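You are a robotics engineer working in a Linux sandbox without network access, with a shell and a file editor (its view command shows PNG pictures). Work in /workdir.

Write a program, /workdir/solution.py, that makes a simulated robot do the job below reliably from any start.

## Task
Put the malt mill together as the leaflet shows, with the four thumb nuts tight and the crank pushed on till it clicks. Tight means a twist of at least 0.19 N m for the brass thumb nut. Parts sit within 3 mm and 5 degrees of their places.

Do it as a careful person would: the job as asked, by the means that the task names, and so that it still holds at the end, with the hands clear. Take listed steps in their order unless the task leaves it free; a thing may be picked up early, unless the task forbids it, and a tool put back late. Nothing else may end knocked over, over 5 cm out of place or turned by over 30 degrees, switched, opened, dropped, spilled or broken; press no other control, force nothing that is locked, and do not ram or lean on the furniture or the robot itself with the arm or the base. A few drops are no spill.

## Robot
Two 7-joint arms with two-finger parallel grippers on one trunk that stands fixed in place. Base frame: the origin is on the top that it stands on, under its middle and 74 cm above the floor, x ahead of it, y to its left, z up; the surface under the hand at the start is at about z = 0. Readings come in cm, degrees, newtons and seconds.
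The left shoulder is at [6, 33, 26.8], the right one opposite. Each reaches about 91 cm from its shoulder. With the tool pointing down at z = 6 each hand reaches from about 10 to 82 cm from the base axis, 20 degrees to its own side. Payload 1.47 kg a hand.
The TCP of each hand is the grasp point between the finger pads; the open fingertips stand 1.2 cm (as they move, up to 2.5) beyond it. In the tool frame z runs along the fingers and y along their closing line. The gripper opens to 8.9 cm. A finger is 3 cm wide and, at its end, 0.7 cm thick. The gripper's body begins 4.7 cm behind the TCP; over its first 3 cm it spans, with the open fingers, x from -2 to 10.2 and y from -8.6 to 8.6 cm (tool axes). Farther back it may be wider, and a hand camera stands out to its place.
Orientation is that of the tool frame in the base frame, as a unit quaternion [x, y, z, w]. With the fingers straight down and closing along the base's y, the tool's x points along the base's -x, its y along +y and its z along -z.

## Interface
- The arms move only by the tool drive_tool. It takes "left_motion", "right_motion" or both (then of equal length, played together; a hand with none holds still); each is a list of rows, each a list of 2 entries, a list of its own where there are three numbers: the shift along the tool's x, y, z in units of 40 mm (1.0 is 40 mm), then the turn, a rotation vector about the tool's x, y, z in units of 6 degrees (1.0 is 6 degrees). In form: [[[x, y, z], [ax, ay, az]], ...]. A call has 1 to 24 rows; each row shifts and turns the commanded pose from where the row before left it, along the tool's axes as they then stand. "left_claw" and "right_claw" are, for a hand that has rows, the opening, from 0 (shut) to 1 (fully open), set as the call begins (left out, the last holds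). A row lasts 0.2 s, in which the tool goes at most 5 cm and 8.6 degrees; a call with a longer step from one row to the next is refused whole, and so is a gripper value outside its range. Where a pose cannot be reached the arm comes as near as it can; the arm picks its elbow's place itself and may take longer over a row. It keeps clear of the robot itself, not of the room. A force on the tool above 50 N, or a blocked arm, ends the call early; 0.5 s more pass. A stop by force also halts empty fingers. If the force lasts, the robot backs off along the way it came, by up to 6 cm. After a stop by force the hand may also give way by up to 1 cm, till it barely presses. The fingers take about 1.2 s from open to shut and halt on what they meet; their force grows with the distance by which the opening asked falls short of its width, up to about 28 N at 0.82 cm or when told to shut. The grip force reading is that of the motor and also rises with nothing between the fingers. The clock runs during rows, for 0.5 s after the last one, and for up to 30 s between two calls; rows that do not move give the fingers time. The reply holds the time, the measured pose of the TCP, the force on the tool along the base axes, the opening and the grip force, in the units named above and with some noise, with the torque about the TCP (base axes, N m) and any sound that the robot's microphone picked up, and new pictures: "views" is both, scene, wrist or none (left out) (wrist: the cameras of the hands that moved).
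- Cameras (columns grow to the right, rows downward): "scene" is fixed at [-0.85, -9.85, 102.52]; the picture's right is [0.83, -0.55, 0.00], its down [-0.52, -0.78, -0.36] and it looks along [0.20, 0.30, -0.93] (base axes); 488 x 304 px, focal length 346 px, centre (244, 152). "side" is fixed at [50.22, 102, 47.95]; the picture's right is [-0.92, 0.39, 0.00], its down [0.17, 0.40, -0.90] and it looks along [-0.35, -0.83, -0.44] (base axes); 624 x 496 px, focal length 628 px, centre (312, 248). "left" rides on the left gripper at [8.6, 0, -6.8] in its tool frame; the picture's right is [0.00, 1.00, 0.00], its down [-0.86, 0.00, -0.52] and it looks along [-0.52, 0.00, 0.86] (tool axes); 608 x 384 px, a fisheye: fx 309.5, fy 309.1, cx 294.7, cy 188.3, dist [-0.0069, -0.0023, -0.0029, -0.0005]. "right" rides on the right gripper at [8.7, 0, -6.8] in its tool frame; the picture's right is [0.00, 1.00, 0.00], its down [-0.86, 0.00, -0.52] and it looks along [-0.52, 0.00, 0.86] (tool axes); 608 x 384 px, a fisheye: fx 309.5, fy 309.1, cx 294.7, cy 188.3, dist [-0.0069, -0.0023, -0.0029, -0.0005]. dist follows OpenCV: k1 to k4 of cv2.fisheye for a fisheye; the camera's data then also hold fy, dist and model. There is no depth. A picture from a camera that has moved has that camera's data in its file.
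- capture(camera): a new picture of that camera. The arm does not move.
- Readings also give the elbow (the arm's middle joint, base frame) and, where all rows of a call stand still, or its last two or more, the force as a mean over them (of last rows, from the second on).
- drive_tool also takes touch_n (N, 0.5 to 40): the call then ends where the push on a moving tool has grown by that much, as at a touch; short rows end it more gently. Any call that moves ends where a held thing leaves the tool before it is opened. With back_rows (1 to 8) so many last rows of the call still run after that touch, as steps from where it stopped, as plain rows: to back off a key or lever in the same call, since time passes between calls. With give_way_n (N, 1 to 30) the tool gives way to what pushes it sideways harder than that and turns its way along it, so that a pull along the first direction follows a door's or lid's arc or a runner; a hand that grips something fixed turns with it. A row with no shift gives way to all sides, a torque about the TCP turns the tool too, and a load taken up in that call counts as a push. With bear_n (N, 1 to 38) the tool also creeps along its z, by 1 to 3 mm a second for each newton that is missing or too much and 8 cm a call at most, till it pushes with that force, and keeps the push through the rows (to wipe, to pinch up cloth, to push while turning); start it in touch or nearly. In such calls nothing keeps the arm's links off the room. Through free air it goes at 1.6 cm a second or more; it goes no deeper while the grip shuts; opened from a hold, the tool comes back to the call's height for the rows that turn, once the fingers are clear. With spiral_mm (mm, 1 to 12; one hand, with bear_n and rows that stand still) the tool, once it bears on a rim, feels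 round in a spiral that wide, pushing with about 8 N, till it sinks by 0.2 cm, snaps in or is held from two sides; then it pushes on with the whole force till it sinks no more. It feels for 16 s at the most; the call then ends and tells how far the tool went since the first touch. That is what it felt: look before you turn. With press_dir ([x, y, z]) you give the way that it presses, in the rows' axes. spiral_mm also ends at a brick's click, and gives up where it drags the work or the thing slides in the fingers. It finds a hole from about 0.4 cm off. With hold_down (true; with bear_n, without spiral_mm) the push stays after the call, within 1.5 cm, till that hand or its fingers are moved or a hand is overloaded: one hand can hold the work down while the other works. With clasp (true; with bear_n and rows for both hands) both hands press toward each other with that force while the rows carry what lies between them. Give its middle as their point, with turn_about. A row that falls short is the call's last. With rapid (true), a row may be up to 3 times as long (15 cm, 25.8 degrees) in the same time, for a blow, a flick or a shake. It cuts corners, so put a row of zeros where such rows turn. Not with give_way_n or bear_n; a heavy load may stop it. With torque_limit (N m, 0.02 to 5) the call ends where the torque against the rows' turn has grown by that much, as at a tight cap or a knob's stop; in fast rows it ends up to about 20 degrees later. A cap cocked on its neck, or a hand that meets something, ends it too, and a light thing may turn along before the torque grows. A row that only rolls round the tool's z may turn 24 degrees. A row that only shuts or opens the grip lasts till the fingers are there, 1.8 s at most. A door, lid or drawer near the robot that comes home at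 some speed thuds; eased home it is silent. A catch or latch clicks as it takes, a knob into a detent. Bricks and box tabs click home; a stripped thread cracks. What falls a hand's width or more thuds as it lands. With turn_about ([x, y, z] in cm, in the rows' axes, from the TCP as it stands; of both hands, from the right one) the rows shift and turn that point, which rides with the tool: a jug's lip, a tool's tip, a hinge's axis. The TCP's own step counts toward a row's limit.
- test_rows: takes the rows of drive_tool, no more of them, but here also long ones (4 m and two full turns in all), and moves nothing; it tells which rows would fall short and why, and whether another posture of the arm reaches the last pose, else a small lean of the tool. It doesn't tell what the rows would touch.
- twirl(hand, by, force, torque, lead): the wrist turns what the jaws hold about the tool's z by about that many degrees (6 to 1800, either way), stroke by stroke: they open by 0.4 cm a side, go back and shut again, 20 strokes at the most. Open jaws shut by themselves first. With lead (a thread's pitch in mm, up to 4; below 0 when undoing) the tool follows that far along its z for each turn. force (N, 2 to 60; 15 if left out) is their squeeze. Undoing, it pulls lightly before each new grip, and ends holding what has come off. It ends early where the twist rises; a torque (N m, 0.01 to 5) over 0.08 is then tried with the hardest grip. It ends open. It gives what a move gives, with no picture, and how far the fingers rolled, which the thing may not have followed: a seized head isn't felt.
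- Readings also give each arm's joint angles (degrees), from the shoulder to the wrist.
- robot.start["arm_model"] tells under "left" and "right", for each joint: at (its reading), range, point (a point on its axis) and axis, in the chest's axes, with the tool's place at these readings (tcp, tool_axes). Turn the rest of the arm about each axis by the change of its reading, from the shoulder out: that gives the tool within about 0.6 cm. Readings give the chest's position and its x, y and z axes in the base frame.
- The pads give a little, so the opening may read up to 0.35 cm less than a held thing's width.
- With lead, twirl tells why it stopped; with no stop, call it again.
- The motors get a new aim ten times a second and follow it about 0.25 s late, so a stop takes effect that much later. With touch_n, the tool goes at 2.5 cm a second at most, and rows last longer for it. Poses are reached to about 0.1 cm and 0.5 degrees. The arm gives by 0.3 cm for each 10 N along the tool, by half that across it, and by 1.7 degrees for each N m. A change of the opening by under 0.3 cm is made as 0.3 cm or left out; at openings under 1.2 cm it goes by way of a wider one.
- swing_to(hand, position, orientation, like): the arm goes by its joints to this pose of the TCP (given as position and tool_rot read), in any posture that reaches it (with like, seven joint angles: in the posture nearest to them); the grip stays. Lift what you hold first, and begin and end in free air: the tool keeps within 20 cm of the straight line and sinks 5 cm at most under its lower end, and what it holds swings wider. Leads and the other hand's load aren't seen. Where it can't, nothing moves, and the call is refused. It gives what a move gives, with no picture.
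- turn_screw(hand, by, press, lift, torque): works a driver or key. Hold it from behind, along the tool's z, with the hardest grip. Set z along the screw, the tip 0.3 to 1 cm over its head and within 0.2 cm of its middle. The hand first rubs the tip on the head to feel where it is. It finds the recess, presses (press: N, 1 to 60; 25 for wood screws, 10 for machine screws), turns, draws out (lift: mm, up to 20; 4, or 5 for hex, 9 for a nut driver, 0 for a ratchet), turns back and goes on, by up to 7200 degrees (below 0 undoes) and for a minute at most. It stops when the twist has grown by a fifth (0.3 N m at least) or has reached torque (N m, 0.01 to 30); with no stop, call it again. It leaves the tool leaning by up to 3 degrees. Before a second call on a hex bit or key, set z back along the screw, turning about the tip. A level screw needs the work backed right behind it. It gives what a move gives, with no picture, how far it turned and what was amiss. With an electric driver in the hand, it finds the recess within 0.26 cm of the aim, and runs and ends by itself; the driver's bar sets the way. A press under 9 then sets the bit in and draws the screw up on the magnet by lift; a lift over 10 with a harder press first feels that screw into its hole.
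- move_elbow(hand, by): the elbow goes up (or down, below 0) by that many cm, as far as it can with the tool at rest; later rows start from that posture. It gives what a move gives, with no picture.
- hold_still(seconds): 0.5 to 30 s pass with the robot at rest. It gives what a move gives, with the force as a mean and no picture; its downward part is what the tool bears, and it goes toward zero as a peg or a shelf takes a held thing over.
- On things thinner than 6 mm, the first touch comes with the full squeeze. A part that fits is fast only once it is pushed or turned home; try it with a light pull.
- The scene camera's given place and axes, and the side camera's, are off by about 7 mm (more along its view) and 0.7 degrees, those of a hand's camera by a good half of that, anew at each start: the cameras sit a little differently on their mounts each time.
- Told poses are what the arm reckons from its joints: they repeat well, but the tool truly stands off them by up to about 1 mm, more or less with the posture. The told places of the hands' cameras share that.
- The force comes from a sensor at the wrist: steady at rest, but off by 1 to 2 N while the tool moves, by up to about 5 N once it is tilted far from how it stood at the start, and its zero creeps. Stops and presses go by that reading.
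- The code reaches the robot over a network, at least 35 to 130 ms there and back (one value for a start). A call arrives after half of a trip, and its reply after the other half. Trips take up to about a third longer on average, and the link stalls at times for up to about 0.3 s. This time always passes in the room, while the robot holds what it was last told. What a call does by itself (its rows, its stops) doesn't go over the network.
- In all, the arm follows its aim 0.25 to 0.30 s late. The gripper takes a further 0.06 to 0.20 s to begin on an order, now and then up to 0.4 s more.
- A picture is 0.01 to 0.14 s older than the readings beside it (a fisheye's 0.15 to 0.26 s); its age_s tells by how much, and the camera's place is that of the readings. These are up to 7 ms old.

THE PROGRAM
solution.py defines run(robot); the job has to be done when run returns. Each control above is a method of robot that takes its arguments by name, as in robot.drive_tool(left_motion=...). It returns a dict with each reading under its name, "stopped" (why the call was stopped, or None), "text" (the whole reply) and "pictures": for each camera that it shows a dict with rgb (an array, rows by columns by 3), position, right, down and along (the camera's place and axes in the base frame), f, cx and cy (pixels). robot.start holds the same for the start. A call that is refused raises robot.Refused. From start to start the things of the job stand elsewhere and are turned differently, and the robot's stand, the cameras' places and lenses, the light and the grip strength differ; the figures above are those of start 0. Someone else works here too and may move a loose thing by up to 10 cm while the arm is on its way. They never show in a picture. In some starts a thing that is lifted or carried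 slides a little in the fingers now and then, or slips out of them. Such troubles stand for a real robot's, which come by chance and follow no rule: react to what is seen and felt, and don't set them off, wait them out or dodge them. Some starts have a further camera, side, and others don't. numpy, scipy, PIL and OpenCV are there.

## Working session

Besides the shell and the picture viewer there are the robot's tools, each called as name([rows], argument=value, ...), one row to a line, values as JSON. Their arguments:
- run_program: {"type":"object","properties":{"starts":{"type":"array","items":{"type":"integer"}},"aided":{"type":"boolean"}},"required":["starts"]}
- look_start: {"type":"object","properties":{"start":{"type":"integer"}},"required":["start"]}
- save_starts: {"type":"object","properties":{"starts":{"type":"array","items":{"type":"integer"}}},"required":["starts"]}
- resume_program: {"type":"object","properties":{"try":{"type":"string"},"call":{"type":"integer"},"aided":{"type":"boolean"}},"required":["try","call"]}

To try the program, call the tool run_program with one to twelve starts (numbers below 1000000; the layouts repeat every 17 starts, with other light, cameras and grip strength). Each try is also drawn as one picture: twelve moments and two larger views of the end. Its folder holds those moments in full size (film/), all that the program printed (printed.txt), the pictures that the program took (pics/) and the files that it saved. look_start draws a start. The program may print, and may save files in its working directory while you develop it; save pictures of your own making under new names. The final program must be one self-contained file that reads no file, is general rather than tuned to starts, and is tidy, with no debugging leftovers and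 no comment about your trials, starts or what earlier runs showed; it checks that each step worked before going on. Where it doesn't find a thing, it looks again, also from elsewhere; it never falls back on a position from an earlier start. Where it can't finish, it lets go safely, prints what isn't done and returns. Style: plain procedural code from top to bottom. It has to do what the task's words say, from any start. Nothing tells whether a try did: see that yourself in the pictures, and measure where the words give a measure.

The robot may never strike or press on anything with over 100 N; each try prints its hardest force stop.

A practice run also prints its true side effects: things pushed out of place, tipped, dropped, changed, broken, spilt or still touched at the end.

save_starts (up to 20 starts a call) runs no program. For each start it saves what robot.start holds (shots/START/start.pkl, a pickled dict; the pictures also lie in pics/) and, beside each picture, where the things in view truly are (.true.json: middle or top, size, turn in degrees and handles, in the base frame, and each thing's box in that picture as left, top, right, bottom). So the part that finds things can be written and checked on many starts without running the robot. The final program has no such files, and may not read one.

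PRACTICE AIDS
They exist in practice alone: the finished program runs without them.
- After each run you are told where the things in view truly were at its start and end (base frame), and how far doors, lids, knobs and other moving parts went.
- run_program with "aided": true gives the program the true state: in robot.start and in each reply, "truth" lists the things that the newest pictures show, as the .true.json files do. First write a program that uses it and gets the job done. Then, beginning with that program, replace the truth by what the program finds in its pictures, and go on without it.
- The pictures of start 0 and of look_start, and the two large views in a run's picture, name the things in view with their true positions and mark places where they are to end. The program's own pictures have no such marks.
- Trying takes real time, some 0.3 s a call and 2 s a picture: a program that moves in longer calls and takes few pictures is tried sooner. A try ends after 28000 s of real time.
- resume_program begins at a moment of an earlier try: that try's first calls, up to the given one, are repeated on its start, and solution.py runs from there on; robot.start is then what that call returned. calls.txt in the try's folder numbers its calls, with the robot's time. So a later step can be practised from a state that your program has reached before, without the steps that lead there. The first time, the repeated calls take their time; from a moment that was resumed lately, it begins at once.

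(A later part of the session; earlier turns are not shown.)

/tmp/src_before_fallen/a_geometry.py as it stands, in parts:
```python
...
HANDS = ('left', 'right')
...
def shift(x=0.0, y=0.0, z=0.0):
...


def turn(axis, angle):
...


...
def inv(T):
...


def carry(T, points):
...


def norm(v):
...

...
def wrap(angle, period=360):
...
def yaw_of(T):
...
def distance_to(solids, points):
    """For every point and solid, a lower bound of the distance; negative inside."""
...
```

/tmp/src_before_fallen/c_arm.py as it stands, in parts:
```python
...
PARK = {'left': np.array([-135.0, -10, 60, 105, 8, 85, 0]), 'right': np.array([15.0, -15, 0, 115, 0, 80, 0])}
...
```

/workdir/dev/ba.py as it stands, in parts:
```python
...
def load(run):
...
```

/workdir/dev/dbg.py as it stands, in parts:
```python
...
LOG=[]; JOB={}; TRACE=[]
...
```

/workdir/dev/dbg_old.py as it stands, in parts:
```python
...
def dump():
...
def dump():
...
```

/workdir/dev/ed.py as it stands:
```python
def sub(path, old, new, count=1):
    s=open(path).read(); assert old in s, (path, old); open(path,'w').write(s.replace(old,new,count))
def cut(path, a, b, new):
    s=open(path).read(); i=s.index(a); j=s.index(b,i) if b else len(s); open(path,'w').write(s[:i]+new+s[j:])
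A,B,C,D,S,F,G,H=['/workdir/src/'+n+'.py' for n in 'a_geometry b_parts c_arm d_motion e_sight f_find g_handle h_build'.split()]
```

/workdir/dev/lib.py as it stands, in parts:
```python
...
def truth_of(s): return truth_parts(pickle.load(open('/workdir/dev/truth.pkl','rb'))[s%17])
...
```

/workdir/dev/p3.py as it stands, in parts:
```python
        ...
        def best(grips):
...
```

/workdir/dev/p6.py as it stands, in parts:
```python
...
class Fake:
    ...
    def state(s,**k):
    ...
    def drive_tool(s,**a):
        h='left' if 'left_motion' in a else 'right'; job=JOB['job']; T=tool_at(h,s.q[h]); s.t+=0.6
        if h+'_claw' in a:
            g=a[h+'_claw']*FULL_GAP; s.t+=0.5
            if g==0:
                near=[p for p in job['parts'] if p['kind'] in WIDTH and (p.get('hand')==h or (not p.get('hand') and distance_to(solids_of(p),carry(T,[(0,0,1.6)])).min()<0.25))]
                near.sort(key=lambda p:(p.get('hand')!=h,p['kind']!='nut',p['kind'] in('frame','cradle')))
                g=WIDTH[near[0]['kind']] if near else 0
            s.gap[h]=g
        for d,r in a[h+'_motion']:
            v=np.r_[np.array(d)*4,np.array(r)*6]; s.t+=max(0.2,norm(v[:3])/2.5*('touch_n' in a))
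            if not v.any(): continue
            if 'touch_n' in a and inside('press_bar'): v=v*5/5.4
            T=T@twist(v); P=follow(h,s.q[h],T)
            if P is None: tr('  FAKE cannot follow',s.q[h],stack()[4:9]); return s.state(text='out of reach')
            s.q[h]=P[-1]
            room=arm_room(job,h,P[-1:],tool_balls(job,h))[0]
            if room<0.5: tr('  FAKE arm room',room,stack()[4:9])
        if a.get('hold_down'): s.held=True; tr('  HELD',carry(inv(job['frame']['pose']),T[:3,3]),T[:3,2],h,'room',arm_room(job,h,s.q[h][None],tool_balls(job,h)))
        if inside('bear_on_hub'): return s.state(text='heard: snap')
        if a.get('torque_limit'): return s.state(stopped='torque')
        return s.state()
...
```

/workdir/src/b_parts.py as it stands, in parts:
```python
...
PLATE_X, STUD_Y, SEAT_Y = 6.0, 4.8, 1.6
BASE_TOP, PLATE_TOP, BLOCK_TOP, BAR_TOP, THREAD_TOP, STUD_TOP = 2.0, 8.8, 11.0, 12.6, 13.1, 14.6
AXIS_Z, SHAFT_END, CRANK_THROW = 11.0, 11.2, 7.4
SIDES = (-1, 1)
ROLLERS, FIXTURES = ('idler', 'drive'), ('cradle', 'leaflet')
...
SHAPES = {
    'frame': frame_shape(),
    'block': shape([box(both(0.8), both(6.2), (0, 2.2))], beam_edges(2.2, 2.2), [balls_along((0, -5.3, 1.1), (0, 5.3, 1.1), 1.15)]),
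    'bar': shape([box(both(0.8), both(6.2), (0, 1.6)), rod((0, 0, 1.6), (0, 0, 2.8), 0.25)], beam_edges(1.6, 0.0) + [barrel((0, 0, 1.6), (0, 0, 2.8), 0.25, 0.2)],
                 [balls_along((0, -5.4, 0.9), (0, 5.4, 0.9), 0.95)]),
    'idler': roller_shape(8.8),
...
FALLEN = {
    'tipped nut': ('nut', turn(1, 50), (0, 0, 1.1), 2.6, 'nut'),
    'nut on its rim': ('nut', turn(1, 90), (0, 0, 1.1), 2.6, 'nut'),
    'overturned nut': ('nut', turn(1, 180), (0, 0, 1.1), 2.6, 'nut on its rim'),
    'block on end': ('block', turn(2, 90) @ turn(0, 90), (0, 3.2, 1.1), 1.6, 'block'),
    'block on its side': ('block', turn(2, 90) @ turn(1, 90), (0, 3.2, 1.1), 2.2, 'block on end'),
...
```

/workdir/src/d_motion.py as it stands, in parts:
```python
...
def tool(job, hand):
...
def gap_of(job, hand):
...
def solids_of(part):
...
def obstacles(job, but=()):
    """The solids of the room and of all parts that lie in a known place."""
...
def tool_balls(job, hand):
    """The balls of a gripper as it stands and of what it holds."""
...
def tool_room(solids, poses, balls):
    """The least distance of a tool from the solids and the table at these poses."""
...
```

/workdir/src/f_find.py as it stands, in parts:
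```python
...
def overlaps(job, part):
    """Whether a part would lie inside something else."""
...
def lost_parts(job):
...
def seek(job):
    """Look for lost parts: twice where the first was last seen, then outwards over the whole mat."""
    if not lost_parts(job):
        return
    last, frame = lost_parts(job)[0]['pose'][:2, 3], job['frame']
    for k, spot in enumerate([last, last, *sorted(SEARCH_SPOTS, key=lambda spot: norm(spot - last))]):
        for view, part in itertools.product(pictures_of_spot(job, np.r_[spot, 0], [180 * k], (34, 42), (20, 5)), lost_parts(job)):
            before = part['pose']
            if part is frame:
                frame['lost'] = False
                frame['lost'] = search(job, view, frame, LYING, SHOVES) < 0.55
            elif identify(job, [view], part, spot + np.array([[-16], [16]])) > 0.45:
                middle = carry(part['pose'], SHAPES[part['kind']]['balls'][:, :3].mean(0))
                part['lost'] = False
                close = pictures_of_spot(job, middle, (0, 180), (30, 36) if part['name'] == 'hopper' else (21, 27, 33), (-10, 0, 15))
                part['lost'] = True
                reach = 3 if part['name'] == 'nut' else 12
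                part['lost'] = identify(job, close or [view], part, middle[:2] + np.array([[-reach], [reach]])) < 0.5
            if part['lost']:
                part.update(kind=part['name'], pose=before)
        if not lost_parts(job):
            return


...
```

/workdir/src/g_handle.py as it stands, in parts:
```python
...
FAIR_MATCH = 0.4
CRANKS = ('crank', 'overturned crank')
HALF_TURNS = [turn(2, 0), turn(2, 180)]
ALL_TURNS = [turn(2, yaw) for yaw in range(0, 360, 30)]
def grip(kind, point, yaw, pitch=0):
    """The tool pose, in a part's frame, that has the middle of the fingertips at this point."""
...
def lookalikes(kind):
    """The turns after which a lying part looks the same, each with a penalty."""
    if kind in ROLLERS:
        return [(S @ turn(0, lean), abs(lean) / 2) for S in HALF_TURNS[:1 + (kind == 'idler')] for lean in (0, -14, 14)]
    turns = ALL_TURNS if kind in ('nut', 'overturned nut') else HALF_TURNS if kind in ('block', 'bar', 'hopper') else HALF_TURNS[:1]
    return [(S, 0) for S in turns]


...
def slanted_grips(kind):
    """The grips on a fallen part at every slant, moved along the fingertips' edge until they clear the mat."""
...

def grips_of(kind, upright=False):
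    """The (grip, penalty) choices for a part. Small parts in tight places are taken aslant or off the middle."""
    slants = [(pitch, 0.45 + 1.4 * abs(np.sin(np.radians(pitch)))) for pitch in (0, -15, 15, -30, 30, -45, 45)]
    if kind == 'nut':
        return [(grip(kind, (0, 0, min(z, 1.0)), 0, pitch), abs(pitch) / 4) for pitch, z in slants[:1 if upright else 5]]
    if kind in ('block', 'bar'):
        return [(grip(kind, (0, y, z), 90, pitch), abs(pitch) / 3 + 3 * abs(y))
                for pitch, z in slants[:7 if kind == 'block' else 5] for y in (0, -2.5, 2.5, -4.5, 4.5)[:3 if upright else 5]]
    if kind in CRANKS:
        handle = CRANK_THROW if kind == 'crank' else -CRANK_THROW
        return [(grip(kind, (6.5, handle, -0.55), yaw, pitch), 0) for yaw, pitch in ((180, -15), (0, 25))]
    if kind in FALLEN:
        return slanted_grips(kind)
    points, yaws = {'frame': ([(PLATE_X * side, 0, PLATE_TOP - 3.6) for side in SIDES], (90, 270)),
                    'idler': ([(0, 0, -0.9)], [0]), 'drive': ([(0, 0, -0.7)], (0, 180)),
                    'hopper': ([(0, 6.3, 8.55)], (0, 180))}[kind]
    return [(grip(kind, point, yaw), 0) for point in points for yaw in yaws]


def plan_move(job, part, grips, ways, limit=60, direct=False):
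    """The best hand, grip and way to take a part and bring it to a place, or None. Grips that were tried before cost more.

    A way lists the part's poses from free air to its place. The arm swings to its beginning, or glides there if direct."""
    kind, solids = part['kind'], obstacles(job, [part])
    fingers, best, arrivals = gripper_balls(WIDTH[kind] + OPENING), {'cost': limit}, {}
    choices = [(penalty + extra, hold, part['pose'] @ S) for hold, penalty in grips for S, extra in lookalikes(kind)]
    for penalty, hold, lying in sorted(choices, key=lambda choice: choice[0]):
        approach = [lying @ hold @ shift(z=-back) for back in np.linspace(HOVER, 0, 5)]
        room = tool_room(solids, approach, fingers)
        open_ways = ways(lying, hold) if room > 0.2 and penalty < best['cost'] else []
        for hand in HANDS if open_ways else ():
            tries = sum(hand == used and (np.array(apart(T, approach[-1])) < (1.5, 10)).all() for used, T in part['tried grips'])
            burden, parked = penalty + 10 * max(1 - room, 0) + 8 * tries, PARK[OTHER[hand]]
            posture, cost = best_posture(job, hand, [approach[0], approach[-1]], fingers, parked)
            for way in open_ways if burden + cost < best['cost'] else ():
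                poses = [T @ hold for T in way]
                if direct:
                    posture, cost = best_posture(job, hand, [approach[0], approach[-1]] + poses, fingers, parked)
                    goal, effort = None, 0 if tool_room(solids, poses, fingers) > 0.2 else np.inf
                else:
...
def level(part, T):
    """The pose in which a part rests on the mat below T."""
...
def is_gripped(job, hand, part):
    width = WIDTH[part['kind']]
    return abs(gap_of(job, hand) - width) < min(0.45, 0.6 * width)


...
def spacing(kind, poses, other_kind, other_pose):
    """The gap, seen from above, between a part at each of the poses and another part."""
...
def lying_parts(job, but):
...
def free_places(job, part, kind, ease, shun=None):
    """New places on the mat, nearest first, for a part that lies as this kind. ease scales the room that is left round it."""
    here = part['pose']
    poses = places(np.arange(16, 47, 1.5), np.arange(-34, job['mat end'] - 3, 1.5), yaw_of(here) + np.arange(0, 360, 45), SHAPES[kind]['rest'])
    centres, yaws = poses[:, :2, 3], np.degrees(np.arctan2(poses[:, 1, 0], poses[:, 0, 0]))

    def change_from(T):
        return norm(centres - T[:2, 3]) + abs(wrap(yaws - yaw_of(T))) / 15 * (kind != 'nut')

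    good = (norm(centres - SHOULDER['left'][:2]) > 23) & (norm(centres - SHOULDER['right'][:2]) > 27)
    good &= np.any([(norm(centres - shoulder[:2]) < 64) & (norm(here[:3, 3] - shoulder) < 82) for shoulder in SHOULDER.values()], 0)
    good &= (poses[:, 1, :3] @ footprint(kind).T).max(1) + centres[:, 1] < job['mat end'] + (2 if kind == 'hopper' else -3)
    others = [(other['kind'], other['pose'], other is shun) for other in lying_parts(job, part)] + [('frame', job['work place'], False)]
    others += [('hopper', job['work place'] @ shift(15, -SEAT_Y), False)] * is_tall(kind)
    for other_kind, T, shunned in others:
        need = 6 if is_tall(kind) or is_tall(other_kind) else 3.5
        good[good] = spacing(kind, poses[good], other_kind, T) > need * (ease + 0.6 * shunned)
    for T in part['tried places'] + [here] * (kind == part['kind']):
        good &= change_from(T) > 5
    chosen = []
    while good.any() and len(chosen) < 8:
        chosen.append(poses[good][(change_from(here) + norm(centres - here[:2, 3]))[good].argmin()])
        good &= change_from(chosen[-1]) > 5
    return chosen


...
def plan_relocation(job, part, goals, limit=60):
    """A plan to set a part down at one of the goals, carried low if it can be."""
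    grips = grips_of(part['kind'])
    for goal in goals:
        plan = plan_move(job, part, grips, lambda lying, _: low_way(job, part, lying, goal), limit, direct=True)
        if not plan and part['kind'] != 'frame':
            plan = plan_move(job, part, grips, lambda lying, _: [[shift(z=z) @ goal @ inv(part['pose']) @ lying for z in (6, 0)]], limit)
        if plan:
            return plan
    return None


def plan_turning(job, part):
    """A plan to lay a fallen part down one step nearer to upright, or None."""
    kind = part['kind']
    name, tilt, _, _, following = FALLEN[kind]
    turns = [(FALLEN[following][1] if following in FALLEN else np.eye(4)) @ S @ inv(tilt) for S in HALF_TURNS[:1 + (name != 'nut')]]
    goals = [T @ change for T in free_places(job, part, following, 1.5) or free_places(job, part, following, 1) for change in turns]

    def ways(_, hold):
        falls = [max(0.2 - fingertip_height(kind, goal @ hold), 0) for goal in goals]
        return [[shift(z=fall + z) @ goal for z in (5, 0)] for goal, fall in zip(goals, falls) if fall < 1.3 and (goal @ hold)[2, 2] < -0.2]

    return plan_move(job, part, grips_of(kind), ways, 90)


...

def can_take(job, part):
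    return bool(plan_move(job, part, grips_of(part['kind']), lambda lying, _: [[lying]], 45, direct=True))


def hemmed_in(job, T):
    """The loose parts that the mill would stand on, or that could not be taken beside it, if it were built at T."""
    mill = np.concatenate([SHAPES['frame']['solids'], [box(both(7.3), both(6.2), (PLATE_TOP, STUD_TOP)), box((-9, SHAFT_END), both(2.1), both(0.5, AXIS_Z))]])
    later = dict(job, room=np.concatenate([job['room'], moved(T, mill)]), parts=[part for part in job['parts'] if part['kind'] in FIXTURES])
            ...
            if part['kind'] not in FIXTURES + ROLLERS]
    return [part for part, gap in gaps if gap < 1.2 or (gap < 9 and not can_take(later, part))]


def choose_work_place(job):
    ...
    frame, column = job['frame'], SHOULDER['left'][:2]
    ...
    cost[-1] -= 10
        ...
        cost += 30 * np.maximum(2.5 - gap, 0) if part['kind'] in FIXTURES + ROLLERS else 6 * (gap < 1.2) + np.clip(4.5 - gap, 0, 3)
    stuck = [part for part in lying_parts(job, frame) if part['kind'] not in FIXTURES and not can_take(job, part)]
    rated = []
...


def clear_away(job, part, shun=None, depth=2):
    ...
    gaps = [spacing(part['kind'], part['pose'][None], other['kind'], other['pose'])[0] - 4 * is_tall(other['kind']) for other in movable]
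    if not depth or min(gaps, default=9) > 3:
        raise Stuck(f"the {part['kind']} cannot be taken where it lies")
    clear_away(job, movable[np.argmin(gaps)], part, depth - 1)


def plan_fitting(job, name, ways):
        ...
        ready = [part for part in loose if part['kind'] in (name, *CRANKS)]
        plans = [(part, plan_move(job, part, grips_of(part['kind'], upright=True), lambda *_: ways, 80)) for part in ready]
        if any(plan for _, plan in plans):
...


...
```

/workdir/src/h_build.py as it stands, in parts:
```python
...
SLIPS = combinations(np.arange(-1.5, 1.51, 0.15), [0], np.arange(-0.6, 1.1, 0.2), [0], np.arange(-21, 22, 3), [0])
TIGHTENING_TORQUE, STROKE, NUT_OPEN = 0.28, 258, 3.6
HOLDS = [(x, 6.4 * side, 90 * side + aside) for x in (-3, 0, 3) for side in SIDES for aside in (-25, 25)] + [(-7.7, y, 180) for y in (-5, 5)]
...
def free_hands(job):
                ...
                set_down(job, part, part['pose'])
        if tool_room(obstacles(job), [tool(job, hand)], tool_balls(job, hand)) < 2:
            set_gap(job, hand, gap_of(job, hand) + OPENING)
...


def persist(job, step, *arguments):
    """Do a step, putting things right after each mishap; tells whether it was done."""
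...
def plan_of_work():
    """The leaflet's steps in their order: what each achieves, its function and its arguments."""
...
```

```bash
cd /workdir
cat > /tmp/e.py <<'E'
exec(open('/workdir/dev/ed.py').read())
sub(F,"np.array([[-reach], [reach]])) < 0.5","np.array([[-reach], [reach]])) < 0.58")
sub(H,"= 0.28, 258","= 0.25, 258")
E
python3 /tmp/e.py
cat > dev/p7.py <<'E'
# offline: recovery planning for fallen parts.  p7.py seed kind...
import sys
args=sys.argv[1:]; sys.argv=sys.argv[:1]
exec(open('/workdir/dev/p6.py').read())
import copy
def seek(job):
    for p in lost_parts(job):
        T=p['true']; best=None
        for kind in [p['name']]+[k for k in FALLEN if FALLEN[k][0]==p['name']]:
            tilt=FALLEN[kind][1] if kind in FALLEN else np.eye(4)
            for Sy in (ALL_TURNS if p['name']=='nut' else HALF_TURNS):
                P=T@Sy@inv(tilt)
                if best is None or P[2,2]>best[0]: best=(P[2,2],kind,P)
        p.update(kind=best[1],lost=False); p['pose']=level(p,best[2]); CHAIN.append(best[1])
_lose=lose
def lose(p):
    p['true']=p['pose']@(FALLEN[p['kind']][1] if p['kind'] in FALLEN else np.eye(4)); _lose(p)
rng=np.random.default_rng(int(args[0])); N=int(args[1]); kinds=args[2:] or list(FALLEN)+['idler','drive']
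os.chdir('/tmp'); _print_=_print; print=lambda *a: MIS.append(str(a[1]))
for kind in kinds:
  for n in range(N):
    S=int(rng.integers(17)); name=FALLEN[kind][0] if kind in FALLEN else kind
    last=pickle.load(open(f'/workdir/fake/{S}/last.pkl','rb'))
    R=Fake(S); R.q={h:PARK[h].copy() for h in HANDS}; LOG.clear(); TRACE.clear(); MIS=[]; CHAIN=[]
    job=last; job.update(robot=R,now=R.state()); JOB['job']=job
    order=['block','idler','drive','bar','nut','hopper','crank']
    for p in job['parts']:
        p['tried grips']=[]; p['tried places']=[]
        if p['name'] in order and order.index(p['name'])>order.index(name):
            p.update(on=None); T=[q for q in truth_of(S) if q['kind']==p['name']]; k=[id(q) for q in job['parts'] if q['name']==p['name']].index(id(p)); p['pose']=T[k]['pose']
            if spacing('frame',job['frame']['pose'][None],p['kind'],p['pose'])[0]<2: p['pose']=shift(200,0,0)
    part=[p for p in job['parts'] if p['name']==name][-1]; seat=part['seat']; part.update(on=None,kind=kind)
    while True:
        xy=job['frame']['pose'][:2,3]+rng.normal(0,16,2); part['pose']=shift(*xy,SHAPES[kind]['rest'])@turn(2,rng.uniform(0,360))
        if 8<xy[0]<48 and -20<xy[1]<50 and not overlaps(job,part) and min(spacing(kind,part['pose'][None],o['kind'],o['pose'])[0] for o in lying_parts(job,part))>0: break
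    gapf=spacing(kind,part['pose'][None],'frame',job['frame']['pose'])[0]; P0=part['pose']
    pickle.dump({k:v for k,v in job.items() if k!='robot'},open(f'/workdir/fake/drop_{kind.replace(" ","_")}_{args[0]}_{n}.pkl','wb'))
    st=[s for s in plan_of_work() if (s[1] is mount_crank and name=='crank') or (s[1] is mount_part and s[2]==name and norm(s[3][0][:2,3]-seat[:2,3])<0.1)][0]
    t=time.time(); ok=persist(job,*st[1:])
    _print_('%-18s'%kind,n,'L%2d'%S,P0[:2,3].round(),'%4.0f'%yaw_of(P0),'gap %4.1f'%gapf,'ok  ' if ok else 'FAIL','takes',sum('took' in l for l in TRACE),'fake',sum('FAKE' in l for l in TRACE),CHAIN,list(dict.fromkeys(MIS)),'%.0fs'%(time.time()-t),flush=True)
E
export OMP_NUM_THREADS=1 OPENBLAS_NUM_THREADS=1; (timeout 560 python3 dev/p7.py 1 4 'tipped nut' 'nut on its rim' 'overturned nut' 'block on its side' 'overturned block' 'block on end' > /tmp/a0 2>&1 & timeout 560 python3 dev/p7.py 2 4 'bar on its side' idler drive 'overturned crank' 'hopper on its side' 'hopper on end' 'overturned hopper' > /tmp/a1 2>&1; wait); cat /tmp/a0 /tmp/a1 | cut -c1-230
```

```text
tipped nut         0 L 8 [41. 27.]   10 gap  2.1 FAIL takes 0 fake 0 [] ['the tipped nut cannot be taken where it lies'] 24s
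tipped nut         1 L 8 [14. 15.] -139 gap 10.6 ok   takes 2 fake 0 ['nut'] [] 3s
tipped nut         2 L13 [43.  6.]  165 gap  0.8 FAIL takes 0 fake 0 [] ['the tipped nut cannot be taken where it lies'] 19s
tipped nut         3 L15 [16. 13.]  -58 gap  1.8 FAIL takes 0 fake 0 [] ['the tipped nut cannot be taken where it lies'] 16s
nut on its rim     0 L 9 [38. 29.]  -77 gap  6.2 ok   takes 2 fake 0 ['nut'] [] 3s
nut on its rim     1 L 8 [19. 33.]   69 gap  5.4 ok   takes 2 fake 0 ['nut'] [] 6s
nut on its rim     2 L 8 [15. 36.]  -44 gap  8.4 FAIL takes 0 fake 0 [] ['the nut on its rim cannot be taken where it lies'] 19s
nut on its rim     3 L 1 [10. 14.]    3 gap 10.1 ok   takes 3 fake 0 ['nut'] [] 4s
overturned nut     0 L14 [15.  1.]  101 gap 11.0 FAIL takes 0 fake 0 ['overturned nut', 'overturned nut', 'overturned nut', 'overturned nut', 'overturned nut'] ['the overturned nut is not between the fingers'] 5s
overturned nut     1 L10 [23.  0.] -148 gap  1.3 FAIL takes 0 fake 0 [] ['the overturned nut cannot be taken where it lies'] 26s
overturned nut     2 L15 [41.  8.]  -62 gap  4.1 FAIL takes 0 fake 0 ['overturned nut', 'overturned nut', 'overturned nut', 'overturned nut', 'overturned nut'] ['the overturned nut is not between the fingers'] 4s
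overturned nut     3 L 0 [43. 26.]   59 gap  8.9 FAIL takes 4 fake 2 ['overturned nut', 'overturned nut', 'overturned nut', 'overturned nut', 'overturned nut'] ['the overturned nut is not between the fingers'] 23s
block on its side  0 L 2 [ 45. -17.] -132 gap 28.1 ok   takes 3 fake 2 ['block on end', 'block'] [] 5s
block on its side  1 L 6 [29. -9.] -125 gap  8.9 ok   takes 3 fake 2 ['block on end', 'block'] [] 9s
block on its side  2 L 2 [42. 17.]  -68 gap  1.6 ok   takes 4 fake 0 ['block on its side', 'block on end', 'block'] ['the block on its side is not between the fingers'] 9s
block on its side  3 L 7 [21. 15.] -152 gap  1.8 ok   takes 4 fake 1 ['block on end', 'block'] [] 7s
overturned block   0 L 2 [41. 10.]  -55 gap  1.5 ok   takes 3 fake 0 ['block on end', 'block'] [] 6s
overturned block   1 L16 [18. 16.]   83 gap  5.2 ok   takes 3 fake 0 ['block on end', 'block'] [] 3s
overturned block   2 L 1 [33.  4.]   -0 gap  5.1 ok   takes 3 fake 0 ['block on end', 'block'] [] 6s
overturned block   3 L14 [32. 33.] -142 gap  1.7 ok   takes 3 fake 0 ['block on end', 'block'] [] 4s
block on end       0 L 4 [ 30. -10.]  -86 gap 13.4 ok   takes 2 fake 0 ['block'] [] 3s
block on end       1 L13 [25. 34.]  134 gap 12.1 ok   takes 3 fake 2 ['block'] [] 4s
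block on end       2 L16 [38. 11.]   90 gap  1.0 ok   takes 4 fake 0 ['block'] [] 7s
block on end       3 L 8 [13. 14.]  -17 gap 10.0 ok   takes 2 fake 0 ['block'] [] 4s
bar on its side    0 L14 [43. 23.] -123 gap  1.1 ok   takes 3 fake 0 ['bar on end', 'bar'] [] 4s
bar on its side    1 L 4 [16. 22.] -132 gap  1.3 ok   takes 3 fake 0 ['bar on its side', 'bar on its side', 'bar on end', 'bar'] ['the bar on its side is not between the fingers'] 8s
bar on its side    2 L15 [9. 7.]  -39 gap  6.4 ok   takes 3 fake 1 ['bar on end', 'bar'] [] 5s
bar on its side    3 L16 [23. 38.] -172 gap  5.6 ok   takes 4 fake 0 ['bar on end', 'bar'] [] 5s
idler              0 L 0 [16. 38.]   18 gap 15.5 FAIL takes 0 fake 0 [] ['the idler cannot be taken where it lies'] 21s
idler              1 L 3 [12. 42.]   31 gap 20.9 FAIL takes 1 fake 0 [] ['the idler cannot be taken where it lies'] 27s
idler              2 L 1 [38.  4.]   74 gap  0.9 ok   takes 1 fake 0 [] [] 0s
idler              3 L 4 [42. -3.]  -13 gap  6.9 ok   takes 1 fake 0 [] [] 0s
drive              0 L12 [34. 30.]   15 gap  0.6 FAIL takes 1 fake 0 [] ['the nut cannot be taken where it lies'] 56s
drive              1 L 0 [24. 36.]   95 gap  3.7 ok   takes 1 fake 0 [] [] 0s
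drive              2 L 1 [40.  0.]  104 gap  0.0 ok   takes 1 fake 0 [] [] 0s
drive              3 L 0 [17. -5.]  -94 gap  7.8 ok   takes 1 fake 0 [] [] 0s
overturned crank   0 L10 [37. -9.] -105 gap 10.9 ok   takes 1 fake 0 [] [] 5s
overturned crank   1 L 3 [ 19. -16.]   38 gap 17.4 ok   takes 1 fake 0 [] [] 2s
overturned crank   2 L 7 [28. 41.]  137 gap 10.0 ok   takes 1 fake 0 [] [] 5s
overturned crank   3 L 7 [22. 35.]  174 gap  6.7 FAIL takes 0 fake 0 [] ['the overturned crank cannot be taken where it lies'] 11s
hopper on its side 0 L 5 [35. 42.]  164 gap  7.7 ok   takes 2 fake 0 ['hopper'] [] 3s
hopper on its side 1 L11 [22. 39.]  134 gap 10.2 ok   takes 2 fake 0 ['hopper'] [] 3s
hopper on its side 2 L16 [26. 43.]  147 gap  7.7 ok   takes 2 fake 0 ['hopper'] [] 3s
hopper on its side 3 L 4 [10. 18.] -165 gap  6.4 ok   takes 2 fake 0 ['hopper'] [] 3s
hopper on end      0 L12 [32. 30.]  135 gap  0.7 ok   takes 2 fake 0 ['hopper'] [] 3s
hopper on end      1 L11 [16. 45.]   67 gap 17.8 ok   takes 2 fake 0 ['hopper'] [] 3s
hopper on end      2 L14 [18. 49.]   44 gap 20.9 ok   takes 2 fake 0 ['hopper'] [] 3s
hopper on end      3 L 4 [31. 34.]   31 gap  4.7 ok   takes 2 fake 0 ['hopper'] [] 2s
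overturned hopper  0 L12 [ 41. -14.]   37 gap 15.8 FAIL takes 0 fake 0 ['overturned hopper', 'overturned hopper', 'overturned hopper', 'overturned hopper'] ['the overturned hopper is not between the fingers', 'no free way for the 
overturned hopper  1 L 4 [34. 41.]   -6 gap  7.9 FAIL takes 0 fake 0 ['overturned hopper', 'overturned hopper', 'overturned hopper'] ['the overturned hopper is not between the fingers', 'no free way for the left arm'] 29s
overturned hopper  2 L 7 [24. 44.]   85 gap  4.4 FAIL takes 0 fake 0 ['overturned hopper', 'overturned hopper', 'overturned hopper'] ['the overturned hopper is not between the fingers', 'no free way for the left arm'] 29s
overturned hopper  3 L 3 [10. 11.]  -53 gap  1.3 FAIL takes 0 fake 0 ['overturned hopper', 'overturned hopper', 'overturned hopper'] ['the overturned hopper is not between the fingers', 'no free way for the left arm'] 29s
```

```bash
cd /workdir && for r in runs/018_* runs/019_* runs/022_*; do grep -H -i "slip\|left the\|leaves\|thud\|heard" $r/trace.txt | grep -v snap | cut -c1-260; done; for r in runs/018_* runs/019_* runs/022_*; do echo $r $(grep -c took $r/trace.txt); done
```

```text
runs/018_start102/trace.txt: 359   535   STOP stopped (right hand): the held thing left the tool; the commanded pose is now the measured one F [0.7, 0.1, -1.3] T [0.01, 0.06, 0.01]
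runs/018_start102/trace.txt: 359   535   text: heard: thud
runs/018_start103/trace.txt:  36    88   STOP stopped in row 1 (left hand): the held thing left the tool; the commanded pose is now the measured one F [-0.1, 0.2, 0.0] T [-0.03, -0.02, 0.0]
runs/018_start103/trace.txt:  36    88 PRINT Mishap: the frame has slipped out of the fingers
runs/018_start103/trace.txt: 459   679   STOP stopped in row 7 (left hand): the held thing left the tool; the commanded pose is now the measured one F [-0.1, 0.1, -0.8] T [-0.01, -0.04, 0.01]
runs/018_start103/trace.txt: 459   679 PRINT Mishap: the nut has slipped out of the fingers
runs/018_start111/trace.txt: 351   553   STOP stopped (left hand): the held thing left the tool; the commanded pose is now the measured one F [0.6, 0.2, 0.2] T [0.0, 0.09, 0.02]
runs/019_start122/trace.txt: 512  1064   text: heard: pop
runs/019_start122/trace.txt: 547  1115   text: heard: pop
runs/019_start122/trace.txt: 586  1171   text: heard: pop
runs/019_start122/trace.txt: 623  1223   text: heard: pop
runs/019_start122/trace.txt: 670  1293   text: heard: pop
runs/019_start124/trace.txt: 572  1193   text: heard: pop
runs/019_start124/trace.txt: 614  1253   text: heard: pop
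runs/019_start124/trace.txt: 698  1367   text: heard: pop
runs/019_start125/trace.txt: 526  1036   text: heard: pop
runs/019_start125/trace.txt: 564  1089   text: heard: pop
runs/022_start126/trace.txt: 697  1691   STOP stopped (right hand): the held thing left the tool; the commanded pose is now the measured one F [-1.5, 1.0, -0.4] T [-0.08, -0.16, -0.03]
runs/022_start126/trace.txt: 697  1691   text: heard: thud
runs/022_start126/trace.txt: 719  1735   STOP stopped in row 4 (right hand): the held thing left the tool; the commanded pose is now the measured one F [-0.5, -0.3, -0.4] T [0.04, -0.07, -0.03]
runs/022_start126/trace.txt: 719  1735 PRINT Mishap: the crank has slipped out of the fingers
runs/018_start102 19
runs/018_start103 17
runs/018_start106 13
runs/018_start111 15
runs/019_start121 16
runs/019_start122 19
runs/019_start124 21
runs/019_start125 17
runs/022_start126 18
runs/022_start127 4
runs/022_start129 14
runs/022_start130 16
```

```bash
cd /workdir && cat dev/c1.py; for a in "018_start102 353 360" "018_start103 33 37" "018_start103 452 460" "018_start111 345 352" "022_start126 691 698" "022_start126 716 720"; do echo == $a; python3 dev/c1.py $a | cut -c1-170; done
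```

```text
exec(open('/workdir/dev/lib.py').read())
run,a,b=sys.argv[1],int(sys.argv[2]),int(sys.argv[3])
L=pickle.load(open(f'/workdir/runs/{run}/log.pkl','rb'))
F=L[a]['job']['frame']['pose']
for k in range(a-1,b):
    e=L[k]; ar=e['args']; h=ar.get('hand') or ('left' if 'left_motion' in ar else 'right'); n=e['now']
    T=pose(n[h+'_position'],Rotation.from_quat(n[h+'_tool_rot']).as_matrix())
    print(k+1,e['control'],'t',n['t'],'pos',carry(inv(F),T[:3,3]).round(2),'F',(F[:3,:3].T@n[h+'_contact_force']).round(1),'T',(F[:3,:3].T@n[h+'_ft_torque']).round(2),'gap',n[h+'_finger_gap'],{k:v for k,v in ar.items() if 'motion' not in k and k not in('like','position','orientation')},e['reply'].get('heard',''),(e['reply']['stopped'] or '')[:150])
== 018_start102 353 360
353 drive_tool t 526.8 pos [-12.63 -12.72   5.32] F [-0.   0.4 -1.3] T [-0.07  0.02 -0.  ] gap 3.68 {'touch_n': 6}  
354 drive_tool t 527.6 pos [-12.61 -12.67   5.36] F [ 0.4  0.6 -1.3] T [-0.08  0.05 -0.  ] gap 3.68 {'views': 'wrist'}  
355 drive_tool t 529.2 pos [-12.63 -12.68   2.86] F [ 0.4  0.3 -1.1] T [-0.03  0.07 -0.  ] gap 3.68 {'touch_n': 6}  
356 drive_tool t 530.6 pos [-12.62 -12.69   2.83] F [ 0.6  0.2 -1. ] T [-0.04  0.07 -0.  ] gap 2.49 {'right_claw': 0.0}  
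357 drive_tool t 532.0 pos [-12.6  -12.74   8.79] F [ 0.4  0.6 -1.9] T [-0.08  0.05 -0.01] gap 2.49 {}  
358 swing_to t 533.3 pos [ -9.13 -13.05  14.09] F [ 0.3  0.2 -1.7] T [ 0.02 -0.01  0.  ] gap 2.49 {'hand': 'right'}  
359 swing_to t 535.2 pos [-10.61 -13.17  23.33] F [ 0.4  0.6 -1.3] T [-0.04  0.05  0.01] gap 0.0 {'hand': 'right'} thud stopped (right hand): the held thing left the tool
360 drive_tool t 536.0 pos [-10.63 -13.16  23.35] F [ 0.4  0.6 -1.3] T [-0.03  0.04  0.01] gap 0.0 {'right_claw': 0.0}  
== 018_start103 33 37
33 drive_tool t 84.4 pos [ 5.97 -0.03  7.72] F [ 0.   0.2 -0.1] T [-0.02 -0.01 -0.  ] gap 2.7 {'touch_n': 6}  
34 drive_tool t 85.8 pos [ 6.   -0.03  7.73] F [1.2 0.4 0.3] T [-0.13  0.05 -0.13] gap 1.6 {'left_claw': 0.0}  
35 drive_tool t 87.0 pos [ 5.89  0.05 10.6 ] F [ -0.3   0.  -12.4] T [ 0.03 -0.75 -0.01] gap 1.6 {}  
36 drive_tool t 88.1 pos [ 6.63 -0.69 11.4 ] F [-0.1  0.2  0. ] T [-0.03 -0.02 -0.  ] gap 0.0 {}  stopped in row 1 (left hand): the held thing left the tool; the commande
37 drive_tool t 88.9 pos [ 6.58 -0.65 11.32] F [0.  0.3 0. ] T [-0.05  0.    0.01] gap 0.0 {'left_claw': 0.0}  
== 018_start103 452 460
452 drive_tool t 669.1 pos [ 6.25 -4.75 18.41] F [-0.   0.1 -1.2] T [-0.01 -0.02  0.01] gap 2.47 {'views': 'wrist'}  
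453 drive_tool t 670.2 pos [ 6.25 -4.88 18.41] F [-0.2  0.1 -1.5] T [-0.01 -0.02  0.02] gap 2.47 {'touch_n': 6}  
454 drive_tool t 672.0 pos [ 6.12 -4.89 17.03] F [-2.3 -1.8 -0.4] T [-0.05 -0.01  0.01] gap 2.47 {'touch_n': 4}  stopped in row 6 (left hand): the force on the tool chang
455 drive_tool t 673.0 pos [ 6.3  -4.7  19.43] F [-0.1  0.1 -1.5] T [ 0.02 -0.01 -0.01] gap 2.47 {}  
456 drive_tool t 673.8 pos [ 6.32 -4.7  19.45] F [ 0.   0.  -1.3] T [ 0.03 -0.01 -0.  ] gap 2.47 {'left_claw': 0.0}  
457 swing_to t 675.1 pos [ 6.33 -4.83 31.5 ] F [-0.1  0.2 -1.1] T [-0.01 -0.02  0.01] gap 2.47 {'hand': 'left'}  
458 swing_to t 676.9 pos [-14.34  13.93   9.93] F [-0.2  0.1 -1.1] T [ 0.01 -0.02  0.01] gap 2.47 {'hand': 'left'}  
459 drive_tool t 678.7 pos [-14.22  14.07   7.35] F [-0.1 -0.  -0.8] T [ 0.02 -0.03  0.01] gap 0.0 {'touch_n': 15}  stopped in row 7 (left hand): the held thing left the 
460 drive_tool t 679.5 pos [-14.2   14.06   7.36] F [-0.2  0.2 -0.7] T [-0.   -0.04  0.01] gap 0.0 {'left_claw': 0.0}  
== 018_start111 345 352
345 test_rows t 544.4 pos [ 19.62 -30.99  10.03] F [-0.   0.4 -0.1] T [-0.05  0.03  0.01] gap 3.65 {}  
346 drive_tool t 547.3 pos [ 19.8  -31.25   5.47] F [ 0.   0.4 -0.1] T [-0.05  0.02  0.01] gap 3.65 {'touch_n': 6}  
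347 drive_tool t 548.1 pos [ 19.82 -31.26   5.52] F [0.1 0.5 0.2] T [-0.07  0.02  0.01] gap 3.65 {'views': 'wrist'}  
348 drive_tool t 549.8 pos [ 19.84 -31.27   3.05] F [0.  0.8 0.1] T [-0.13  0.01  0.03] gap 3.65 {'touch_n': 6}  
349 drive_tool t 551.4 pos [ 19.83 -31.26   3.14] F [0.1 0.5 0.1] T [-0.07  0.03  0.02] gap 2.51 {'left_claw': 0.0}  
350 drive_tool t 552.7 pos [ 19.86 -31.24   9.11] F [ 0.2  0.7 -0. ] T [-0.1   0.04  0.02] gap 2.47 {}  
351 swing_to t 553.4 pos [ 19.83 -31.23   9.08] F [0.1 0.6 0.2] T [-0.08  0.05  0.02] gap 0.0 {'hand': 'left'}  stopped (left hand): the held thing left the tool; the com
352 drive_tool t 554.2 pos [ 19.82 -31.24   9.08] F [ 0.1  0.5 -0. ] T [-0.07  0.03  0.02] gap 0.0 {'left_claw': 0.0}  
== 022_start126 691 698
691 test_rows t 1681.5 pos [33.16 -4.78  9.77] F [ 0.1 -0.4 -0.3] T [ 0.05  0.02 -0.01] gap 3.52 {}  
692 drive_tool t 1684.2 pos [32.1  -4.1   5.44] F [ 0.  -0.1 -0.4] T [ 0.01 -0.   -0.  ] gap 3.52 {'touch_n': 6}  
693 drive_tool t 1685.0 pos [32.09 -4.09  5.44] F [-0.   0.  -0.4] T [ 0.   -0.    0.01] gap 3.52 {'views': 'wrist'}  
694 drive_tool t 1687.0 pos [31.6  -3.55  3.02] F [-0.  -0.3 -0.3] T [ 0.03 -0.01 -0.  ] gap 3.52 {'touch_n': 6}  
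695 drive_tool t 1688.4 pos [31.6  -3.55  3.01] F [-0.  -0.1 -0.4] T [-0.01 -0.   -0.01] gap 2.41 {'right_claw': 0.0}  
696 drive_tool t 1689.8 pos [33.03 -4.71  9.74] F [ 0.2 -0.2 -1.4] T [ 0.02 -0.02 -0.01] gap 2.41 {}  
697 swing_to t 1691.3 pos [24.56  3.13 12.45] F [-1.5 -1.  -0.4] T [ 0.11 -0.14 -0.03] gap 0.0 {'hand': 'right'} thud stopped (right hand): the held thing left the tool; 
698 drive_tool t 1692.2 pos [24.84  3.05 12.4 ] F [-0.  -0.1 -0.6] T [0. 0. 0.] gap 0.0 {'right_claw': 0.0}  
== 022_start126 716 720
716 drive_tool t 1730.2 pos [27.67 -0.27  5.37] F [ 0.1 -0.7 -0.2] T [ 0.09  0.01 -0.03] gap 3.48 {'views': 'wrist'}  
717 drive_tool t 1732.1 pos [27.08 -0.02  2.94] F [ 0.1 -0.6 -0.3] T [ 0.07 -0.01 -0.02] gap 3.48 {'touch_n': 6}  
718 drive_tool t 1733.5 pos [27.08 -0.02  2.93] F [-0.2 -0.5 -0. ] T [ 0.06 -0.04 -0.04] gap 2.41 {'right_claw': 0.0}  
719 drive_tool t 1735.0 pos [28.88 -0.79  9.64] F [ 0.1 -0.6 -0.4] T [ 0.08  0.01 -0.03] gap 0.0 {}  stopped in row 4 (right hand): the held thing left the tool; the comm
720 drive_tool t 1735.9 pos [28.88 -0.79  9.64] F [ 0.1 -0.6 -0.4] T [ 0.08  0.01 -0.03] gap 0.0 {'right_claw': 0.0}  
```

```bash
cd /workdir && cp -r src /tmp/src_022 && cat > /tmp/e.py <<'E'
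exec(open('/workdir/dev/ed.py').read())
sub(G,"CRANKS = ('crank', 'overturned crank')\n","CRANKS, RIMMED = ('crank', 'overturned crank'), ('tipped nut', 'nut on its rim')\n")
sub(G,"""    turns = ALL_TURNS if""","""    if kind in RIMMED:
        return [(FALLEN[kind][1] @ turn(2, lean) @ inv(FALLEN[kind][1]), abs(lean) / 3) for lean in (0, -18, 18)]
    turns = ALL_TURNS if""")
cut(G,"def grips_of(","def plan_move(",'''def grips_of(kind, exact):
    """The (grip, penalty) choices for a part. Unless it has to sit exactly, it may be taken steeply aslant or off the middle."""
    slants = [(pitch, 0.45 + 1.4 * abs(np.sin(np.radians(pitch)))) for pitch in (0, -15, 15, -30, 30, -45, 45)]
    rest, handle = SHAPES[kind]['rest'], CRANK_THROW if kind == 'crank' else -CRANK_THROW
    if kind == 'nut':
        return [(grip(kind, (0, 0, min(z, 1.0)), 0, pitch), abs(pitch) / 4) for pitch, z in slants[:1 if exact else 5]]
    if kind in ('block', 'bar'):
        return [(grip(kind, (0, y, z), 90, pitch), abs(pitch) / 3 + 3 * abs(y))
                for pitch, z in slants[:7 if kind == 'block' else 5] for y in (0, -2.5, 2.5, -4.5, 4.5)[:3 if exact else 5]]
    if kind in CRANKS + ROLLERS and not exact:
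        points = [(6, handle)] if kind in CRANKS else [(x, 0) for x in (0, -2.5, 2.5)]
        return [(grip(kind, (x, y, z + 0.15 - rest), yaw, pitch), abs(pitch) / 3 + 3 * abs(x - points[0][0]))
                for pitch, z in slants for x, y in points for yaw in (0, 180)]
    if kind in CRANKS:
        return [(grip(kind, (6.5, handle, -0.55), yaw, pitch), 0) for yaw, pitch in ((180, -15), (0, 25))]
    if kind in RIMMED and not exact:
        x = SHAPES[kind]['balls'][0, 0]
        return [(grip(kind, (x, 0, min(z, 1.0) - rest), yaw, pitch), abs(pitch) / 4 + abs(wrap(yaw, 180)) / 15)
                for pitch, z in slants[:5] for yaw in range(0, 360, 30)]
    if kind in FALLEN:
        return slanted_grips(kind)
    points, yaws = {'frame': ([(PLATE_X * side, 0, PLATE_TOP - 3.6) for side in SIDES], (90, 270)),
                    'idler': ([(0, 0, -0.9)], [0]), 'drive': ([(0, 0, -0.7)], (0, 180)),
                    'hopper': ([(0, 6.3, 8.55)], (0, 180))}[kind]
    return [(grip(kind, point, yaw), 0) for point in points for yaw in yaws]


''')
sub(G,"""    return abs(gap_of(job, hand) - width) < min(0.45, 0.6 * width)""","""    return abs(gap_of(job, hand) - width) < (1.2 if part['kind'] in RIMMED else min(0.45, 0.6 * width))""")
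sub(G,"grips = grips_of(part['kind'])\n","grips = grips_of(part['kind'], exact=False)\n")
sub(G,"plan_move(job, part, grips_of(kind), ways, 90)","plan_move(job, part, grips_of(kind, exact=True), ways, 90)")
sub(G,"""def can_take(job, part):
    return bool(plan_move(job, part, grips_of(part['kind']), lambda""","""def can_take(job, part, exact):
    return bool(plan_move(job, part, grips_of(part['kind'], exact), lambda""")
sub(G,"not can_take(later, part))]","not can_take(later, part, exact=part['kind'] in CRANKS))]")
sub(G,"not can_take(job, part)]","not can_take(job, part, exact=False)]")
sub(G,"upright=True","exact=True")
sub(G,"""    if not depth or min(gaps, default=9) > 3:
        raise""","""    if not depth or min(gaps, default=9) > 3:
        lose(part)
        raise""")
sub(H,"""        if tool_room(obstacles(job), [tool(job, hand)], tool_balls(job, hand)) < 2:""","""        if tool(job, hand)[2, 3] < 16 or tool_room(obstacles(job), [tool(job, hand)], tool_balls(job, hand)) < 2:""")
sub('/workdir/dev/p6.py',"distance_to(solids_of(p),carry(T,[(0,0,1.6)])).min()<0.25","distance_to(solids_of(p),carry(T,[(x,y,z) for x in (-1,0,1) for y in np.linspace(-.5,.5,9)*s.gap[h] for z in (1.6,2.2)])).min()<0.15")
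E
python3 /tmp/e.py
export OMP_NUM_THREADS=1 OPENBLAS_NUM_THREADS=1; (timeout 560 python3 dev/p7.py 1 10 'tipped nut' 'nut on its rim' 'overturned nut' > /tmp/a0 2>&1 & timeout 560 python3 dev/p7.py 2 6 idler drive 'overturned crank' crank 'overturned hopper' > /tmp/a1 2>&1; wait); cat /tmp/a0 /tmp/a1 | cut -c1-200 | sed 's/overturned/ov./g; s/on its rim/rim/g'
```

```text
tipped nut         0 L 8 [41. 27.]   10 gap  2.1 FAIL takes 0 fake 0 ['tipped nut', 'tipped nut', 'tipped nut', 'tipped nut', 'tipped nut'] ['the nut cannot be taken where it lies'] 30s
tipped nut         1 L 8 [14. 15.] -139 gap 10.6 ok   takes 2 fake 0 ['nut'] [] 3s
tipped nut         2 L13 [43.  6.]  165 gap  0.8 ok   takes 3 fake 0 ['nut'] [] 5s
tipped nut         3 L15 [16. 13.]  -58 gap  1.8 ok   takes 2 fake 0 ['nut'] [] 2s
tipped nut         4 L 9 [38. 29.]  -77 gap  6.3 ok   takes 2 fake 0 ['nut'] [] 3s
tipped nut         5 L 8 [19. 33.]   69 gap  5.1 ok   takes 2 fake 0 ['nut'] [] 3s
tipped nut         6 L 8 [15. 36.]  -44 gap  8.8 ok   takes 3 fake 0 ['nut'] [] 6s
tipped nut         7 L 1 [10. 14.]    3 gap 10.5 ok   takes 2 fake 1 ['nut'] [] 5s
tipped nut         8 L14 [15.  1.]  101 gap 10.4 ok   takes 2 fake 0 ['nut'] [] 3s
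tipped nut         9 L10 [23.  0.] -148 gap  2.0 ok   takes 2 fake 0 ['nut'] [] 3s
nut rim     0 L15 [41.  8.]  -62 gap  4.3 ok   takes 3 fake 1 ['nut'] [] 5s
nut rim     1 L 0 [ 32. -11.]  -61 gap 15.0 ok   takes 3 fake 0 ['nut'] [] 4s
nut rim     2 L 5 [39.  6.]  135 gap  3.1 ok   takes 3 fake 1 ['nut'] [] 4s
nut rim     3 L 1 [ 47. -17.] -132 gap 28.5 ok   takes 2 fake 2 ['nut'] [] 2s
nut rim     4 L13 [ 9. 19.]  155 gap 12.0 ok   takes 3 fake 0 ['nut'] [] 8s
nut rim     5 L 6 [42. 12.]  -68 gap  2.1 ok   takes 3 fake 0 ['nut'] [] 5s
nut rim     6 L 4 [35.  1.]   -1 gap  5.9 ok   takes 2 fake 0 ['nut'] [] 3s
nut rim     7 L 5 [20. 10.]  -10 gap  0.2 FAIL takes 0 fake 0 ['nut rim', 'nut rim', 'nut rim', 'nut rim', 'nut rim'] ['the nut cannot be taken where it lies'
nut rim     8 L14 [13.  2.]   77 gap 11.9 ok   takes 2 fake 0 ['nut'] [] 4s
nut rim     9 L13 [43. 25.]   -4 gap  5.8 ok   takes 4 fake 0 ['nut'] [] 6s
ov. nut     0 L11 [16. 18.]  131 gap  0.1 ok   takes 4 fake 0 ['nut rim', 'nut'] [] 8s
ov. nut     1 L12 [18. 16.]   27 gap  0.7 FAIL takes 0 fake 0 ['ov. nut', 'ov. nut', 'ov. nut', 'ov. nut', 'ov. nut'] ['the nut cannot be taken where it lies'
ov. nut     2 L15 [11.  9.] -169 gap  7.4 ok   takes 3 fake 0 ['nut rim', 'nut'] [] 4s
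ov. nut     3 L16 [22. 18.]   67 gap  2.2 ok   takes 5 fake 0 ['nut rim', 'nut'] [] 10s
ov. nut     4 L 5 [9. 9.]  -17 gap 11.0 ok   takes 7 fake 0 ['nut rim', 'nut'] [] 24s
ov. nut     5 L11 [40. 12.]   48 gap  2.1 ok   takes 4 fake 1 ['nut rim', 'nut'] [] 13s
ov. nut     6 L 0 [11.  3.]  -17 gap 13.0 ok   takes 4 fake 2 ['nut rim', 'nut'] [] 8s
ov. nut     7 L 0 [41.  4.] -144 gap  6.1 ok   takes 3 fake 1 ['nut rim', 'nut'] [] 8s
ov. nut     8 L 0 [39.  9.] -113 gap  0.1 FAIL takes 0 fake 0 ['ov. nut', 'ov. nut', 'ov. nut', 'ov. nut', 'ov. nut'] ['the nut cannot be taken where it lies'
ov. nut     9 L 4 [17. 26.]  149 gap  5.6 ok   takes 7 fake 0 ['nut rim', 'nut'] [] 24s
idler              0 L14 [17. 32.] -176 gap  5.5 ok   takes 2 fake 6 [] [] 5s
idler              1 L 4 [43. -3.]  158 gap  6.9 ok   takes 1 fake 0 [] [] 0s
idler              2 L 8 [23. 37.] -172 gap  6.7 ok   takes 1 fake 0 [] [] 1s
idler              3 L15 [15. 24.]   65 gap  3.0 ok   takes 2 fake 0 [] [] 10s
idler              4 L13 [19. 37.]   18 gap 15.8 ok   takes 2 fake 4 [] [] 4s
idler              5 L10 [30. -0.] -172 gap  2.0 ok   takes 1 fake 0 [] [] 0s
drive              0 L10 [13. 19.]  -48 gap  0.2 ok   takes 1 fake 0 [] [] 1s
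drive              1 L 0 [22. 48.]    1 gap 19.7 ok   takes 1 fake 0 [] [] 1s
drive              2 L 0 [14.  2.]   93 gap  6.4 ok   takes 1 fake 0 [] [] 1s
drive              3 L15 [ 35. -18.]  -42 gap 16.6 ok   takes 1 fake 0 [] [] 0s
drive              4 L13 [18. 16.]  -76 gap  3.7 ok   takes 2 fake 0 [] [] 3s
drive              5 L 1 [12. 42.]  128 gap  8.7 ok   takes 7 fake 0 [] [] 26s
ov. crank   0 L15 [18. 29.]  -72 gap  1.9 FAIL takes 0 fake 0 ['ov. crank', 'ov. crank', 'ov. crank', 'ov. crank', 'ov. crank'] ['the crank cannot be taken wh
ov. crank   1 L 3 [36. 30.] -123 gap  0.6 ok   takes 3 fake 0 [] [] 9s
ov. crank   2 L14 [17. -1.]  165 gap  7.3 ok   takes 1 fake 0 [] [] 5s
ov. crank   3 L15 [22. 26.]   96 gap  3.5 ok   takes 1 fake 0 [] [] 6s
ov. crank   4 L 1 [11. 11.]  116 gap  4.8 ok   takes 2 fake 0 [] [] 6s
ov. crank   5 L12 [ 9. 46.]   65 gap 21.3 FAIL takes 48 fake 0 [] ['no crank can be brought to the mill'] 65s
crank              0 L10 [16. 12.]  131 gap  3.0 ok   takes 1 fake 0 [] [] 6s
crank              1 L 5 [35. -5.]    8 gap  5.8 ok   takes 2 fake 0 [] [] 2s
crank              2 L 7 [19. 12.] -172 gap 10.1 ok   takes 3 fake 0 [] [] 6s
crank              3 L 5 [29. 40.]   80 gap 11.6 ok   takes 1 fake 0 [] [] 2s
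crank              4 L 7 [43.  1.] -105 gap 14.1 ok   takes 1 fake 0 [] [] 1s
crank              5 L15 [14. 39.] -100 gap  6.6 ok   takes 42 fake 0 [] ['no crank can be brought to the mill'] 64s
ov. hopper  0 L14 [33. 39.]    5 gap  4.0 ok   takes 3 fake 0 ['hopper on end', 'hopper'] [] 6s
ov. hopper  1 L 9 [23. 37.]  134 gap  3.3 ok   takes 3 fake 0 ['hopper on end', 'hopper'] [] 5s
ov. hopper  2 L16 [26. 43.]  147 gap  2.7 ok   takes 3 fake 2 ['hopper on end', 'hopper'] [] 7s
ov. hopper  3 L 4 [48. -9.]   90 gap 10.8 ok   takes 3 fake 0 ['hopper on end', 'hopper'] [] 7s
ov. hopper  4 L12 [19. 37.]   85 gap  4.2 ok   takes 3 fake 3 ['hopper on end', 'hopper'] [] 6s
ov. hopper  5 L10 [22. 34.]  164 gap  3.2 ok   takes 3 fake 0 ['hopper on end', 'hopper'] [] 6s
```

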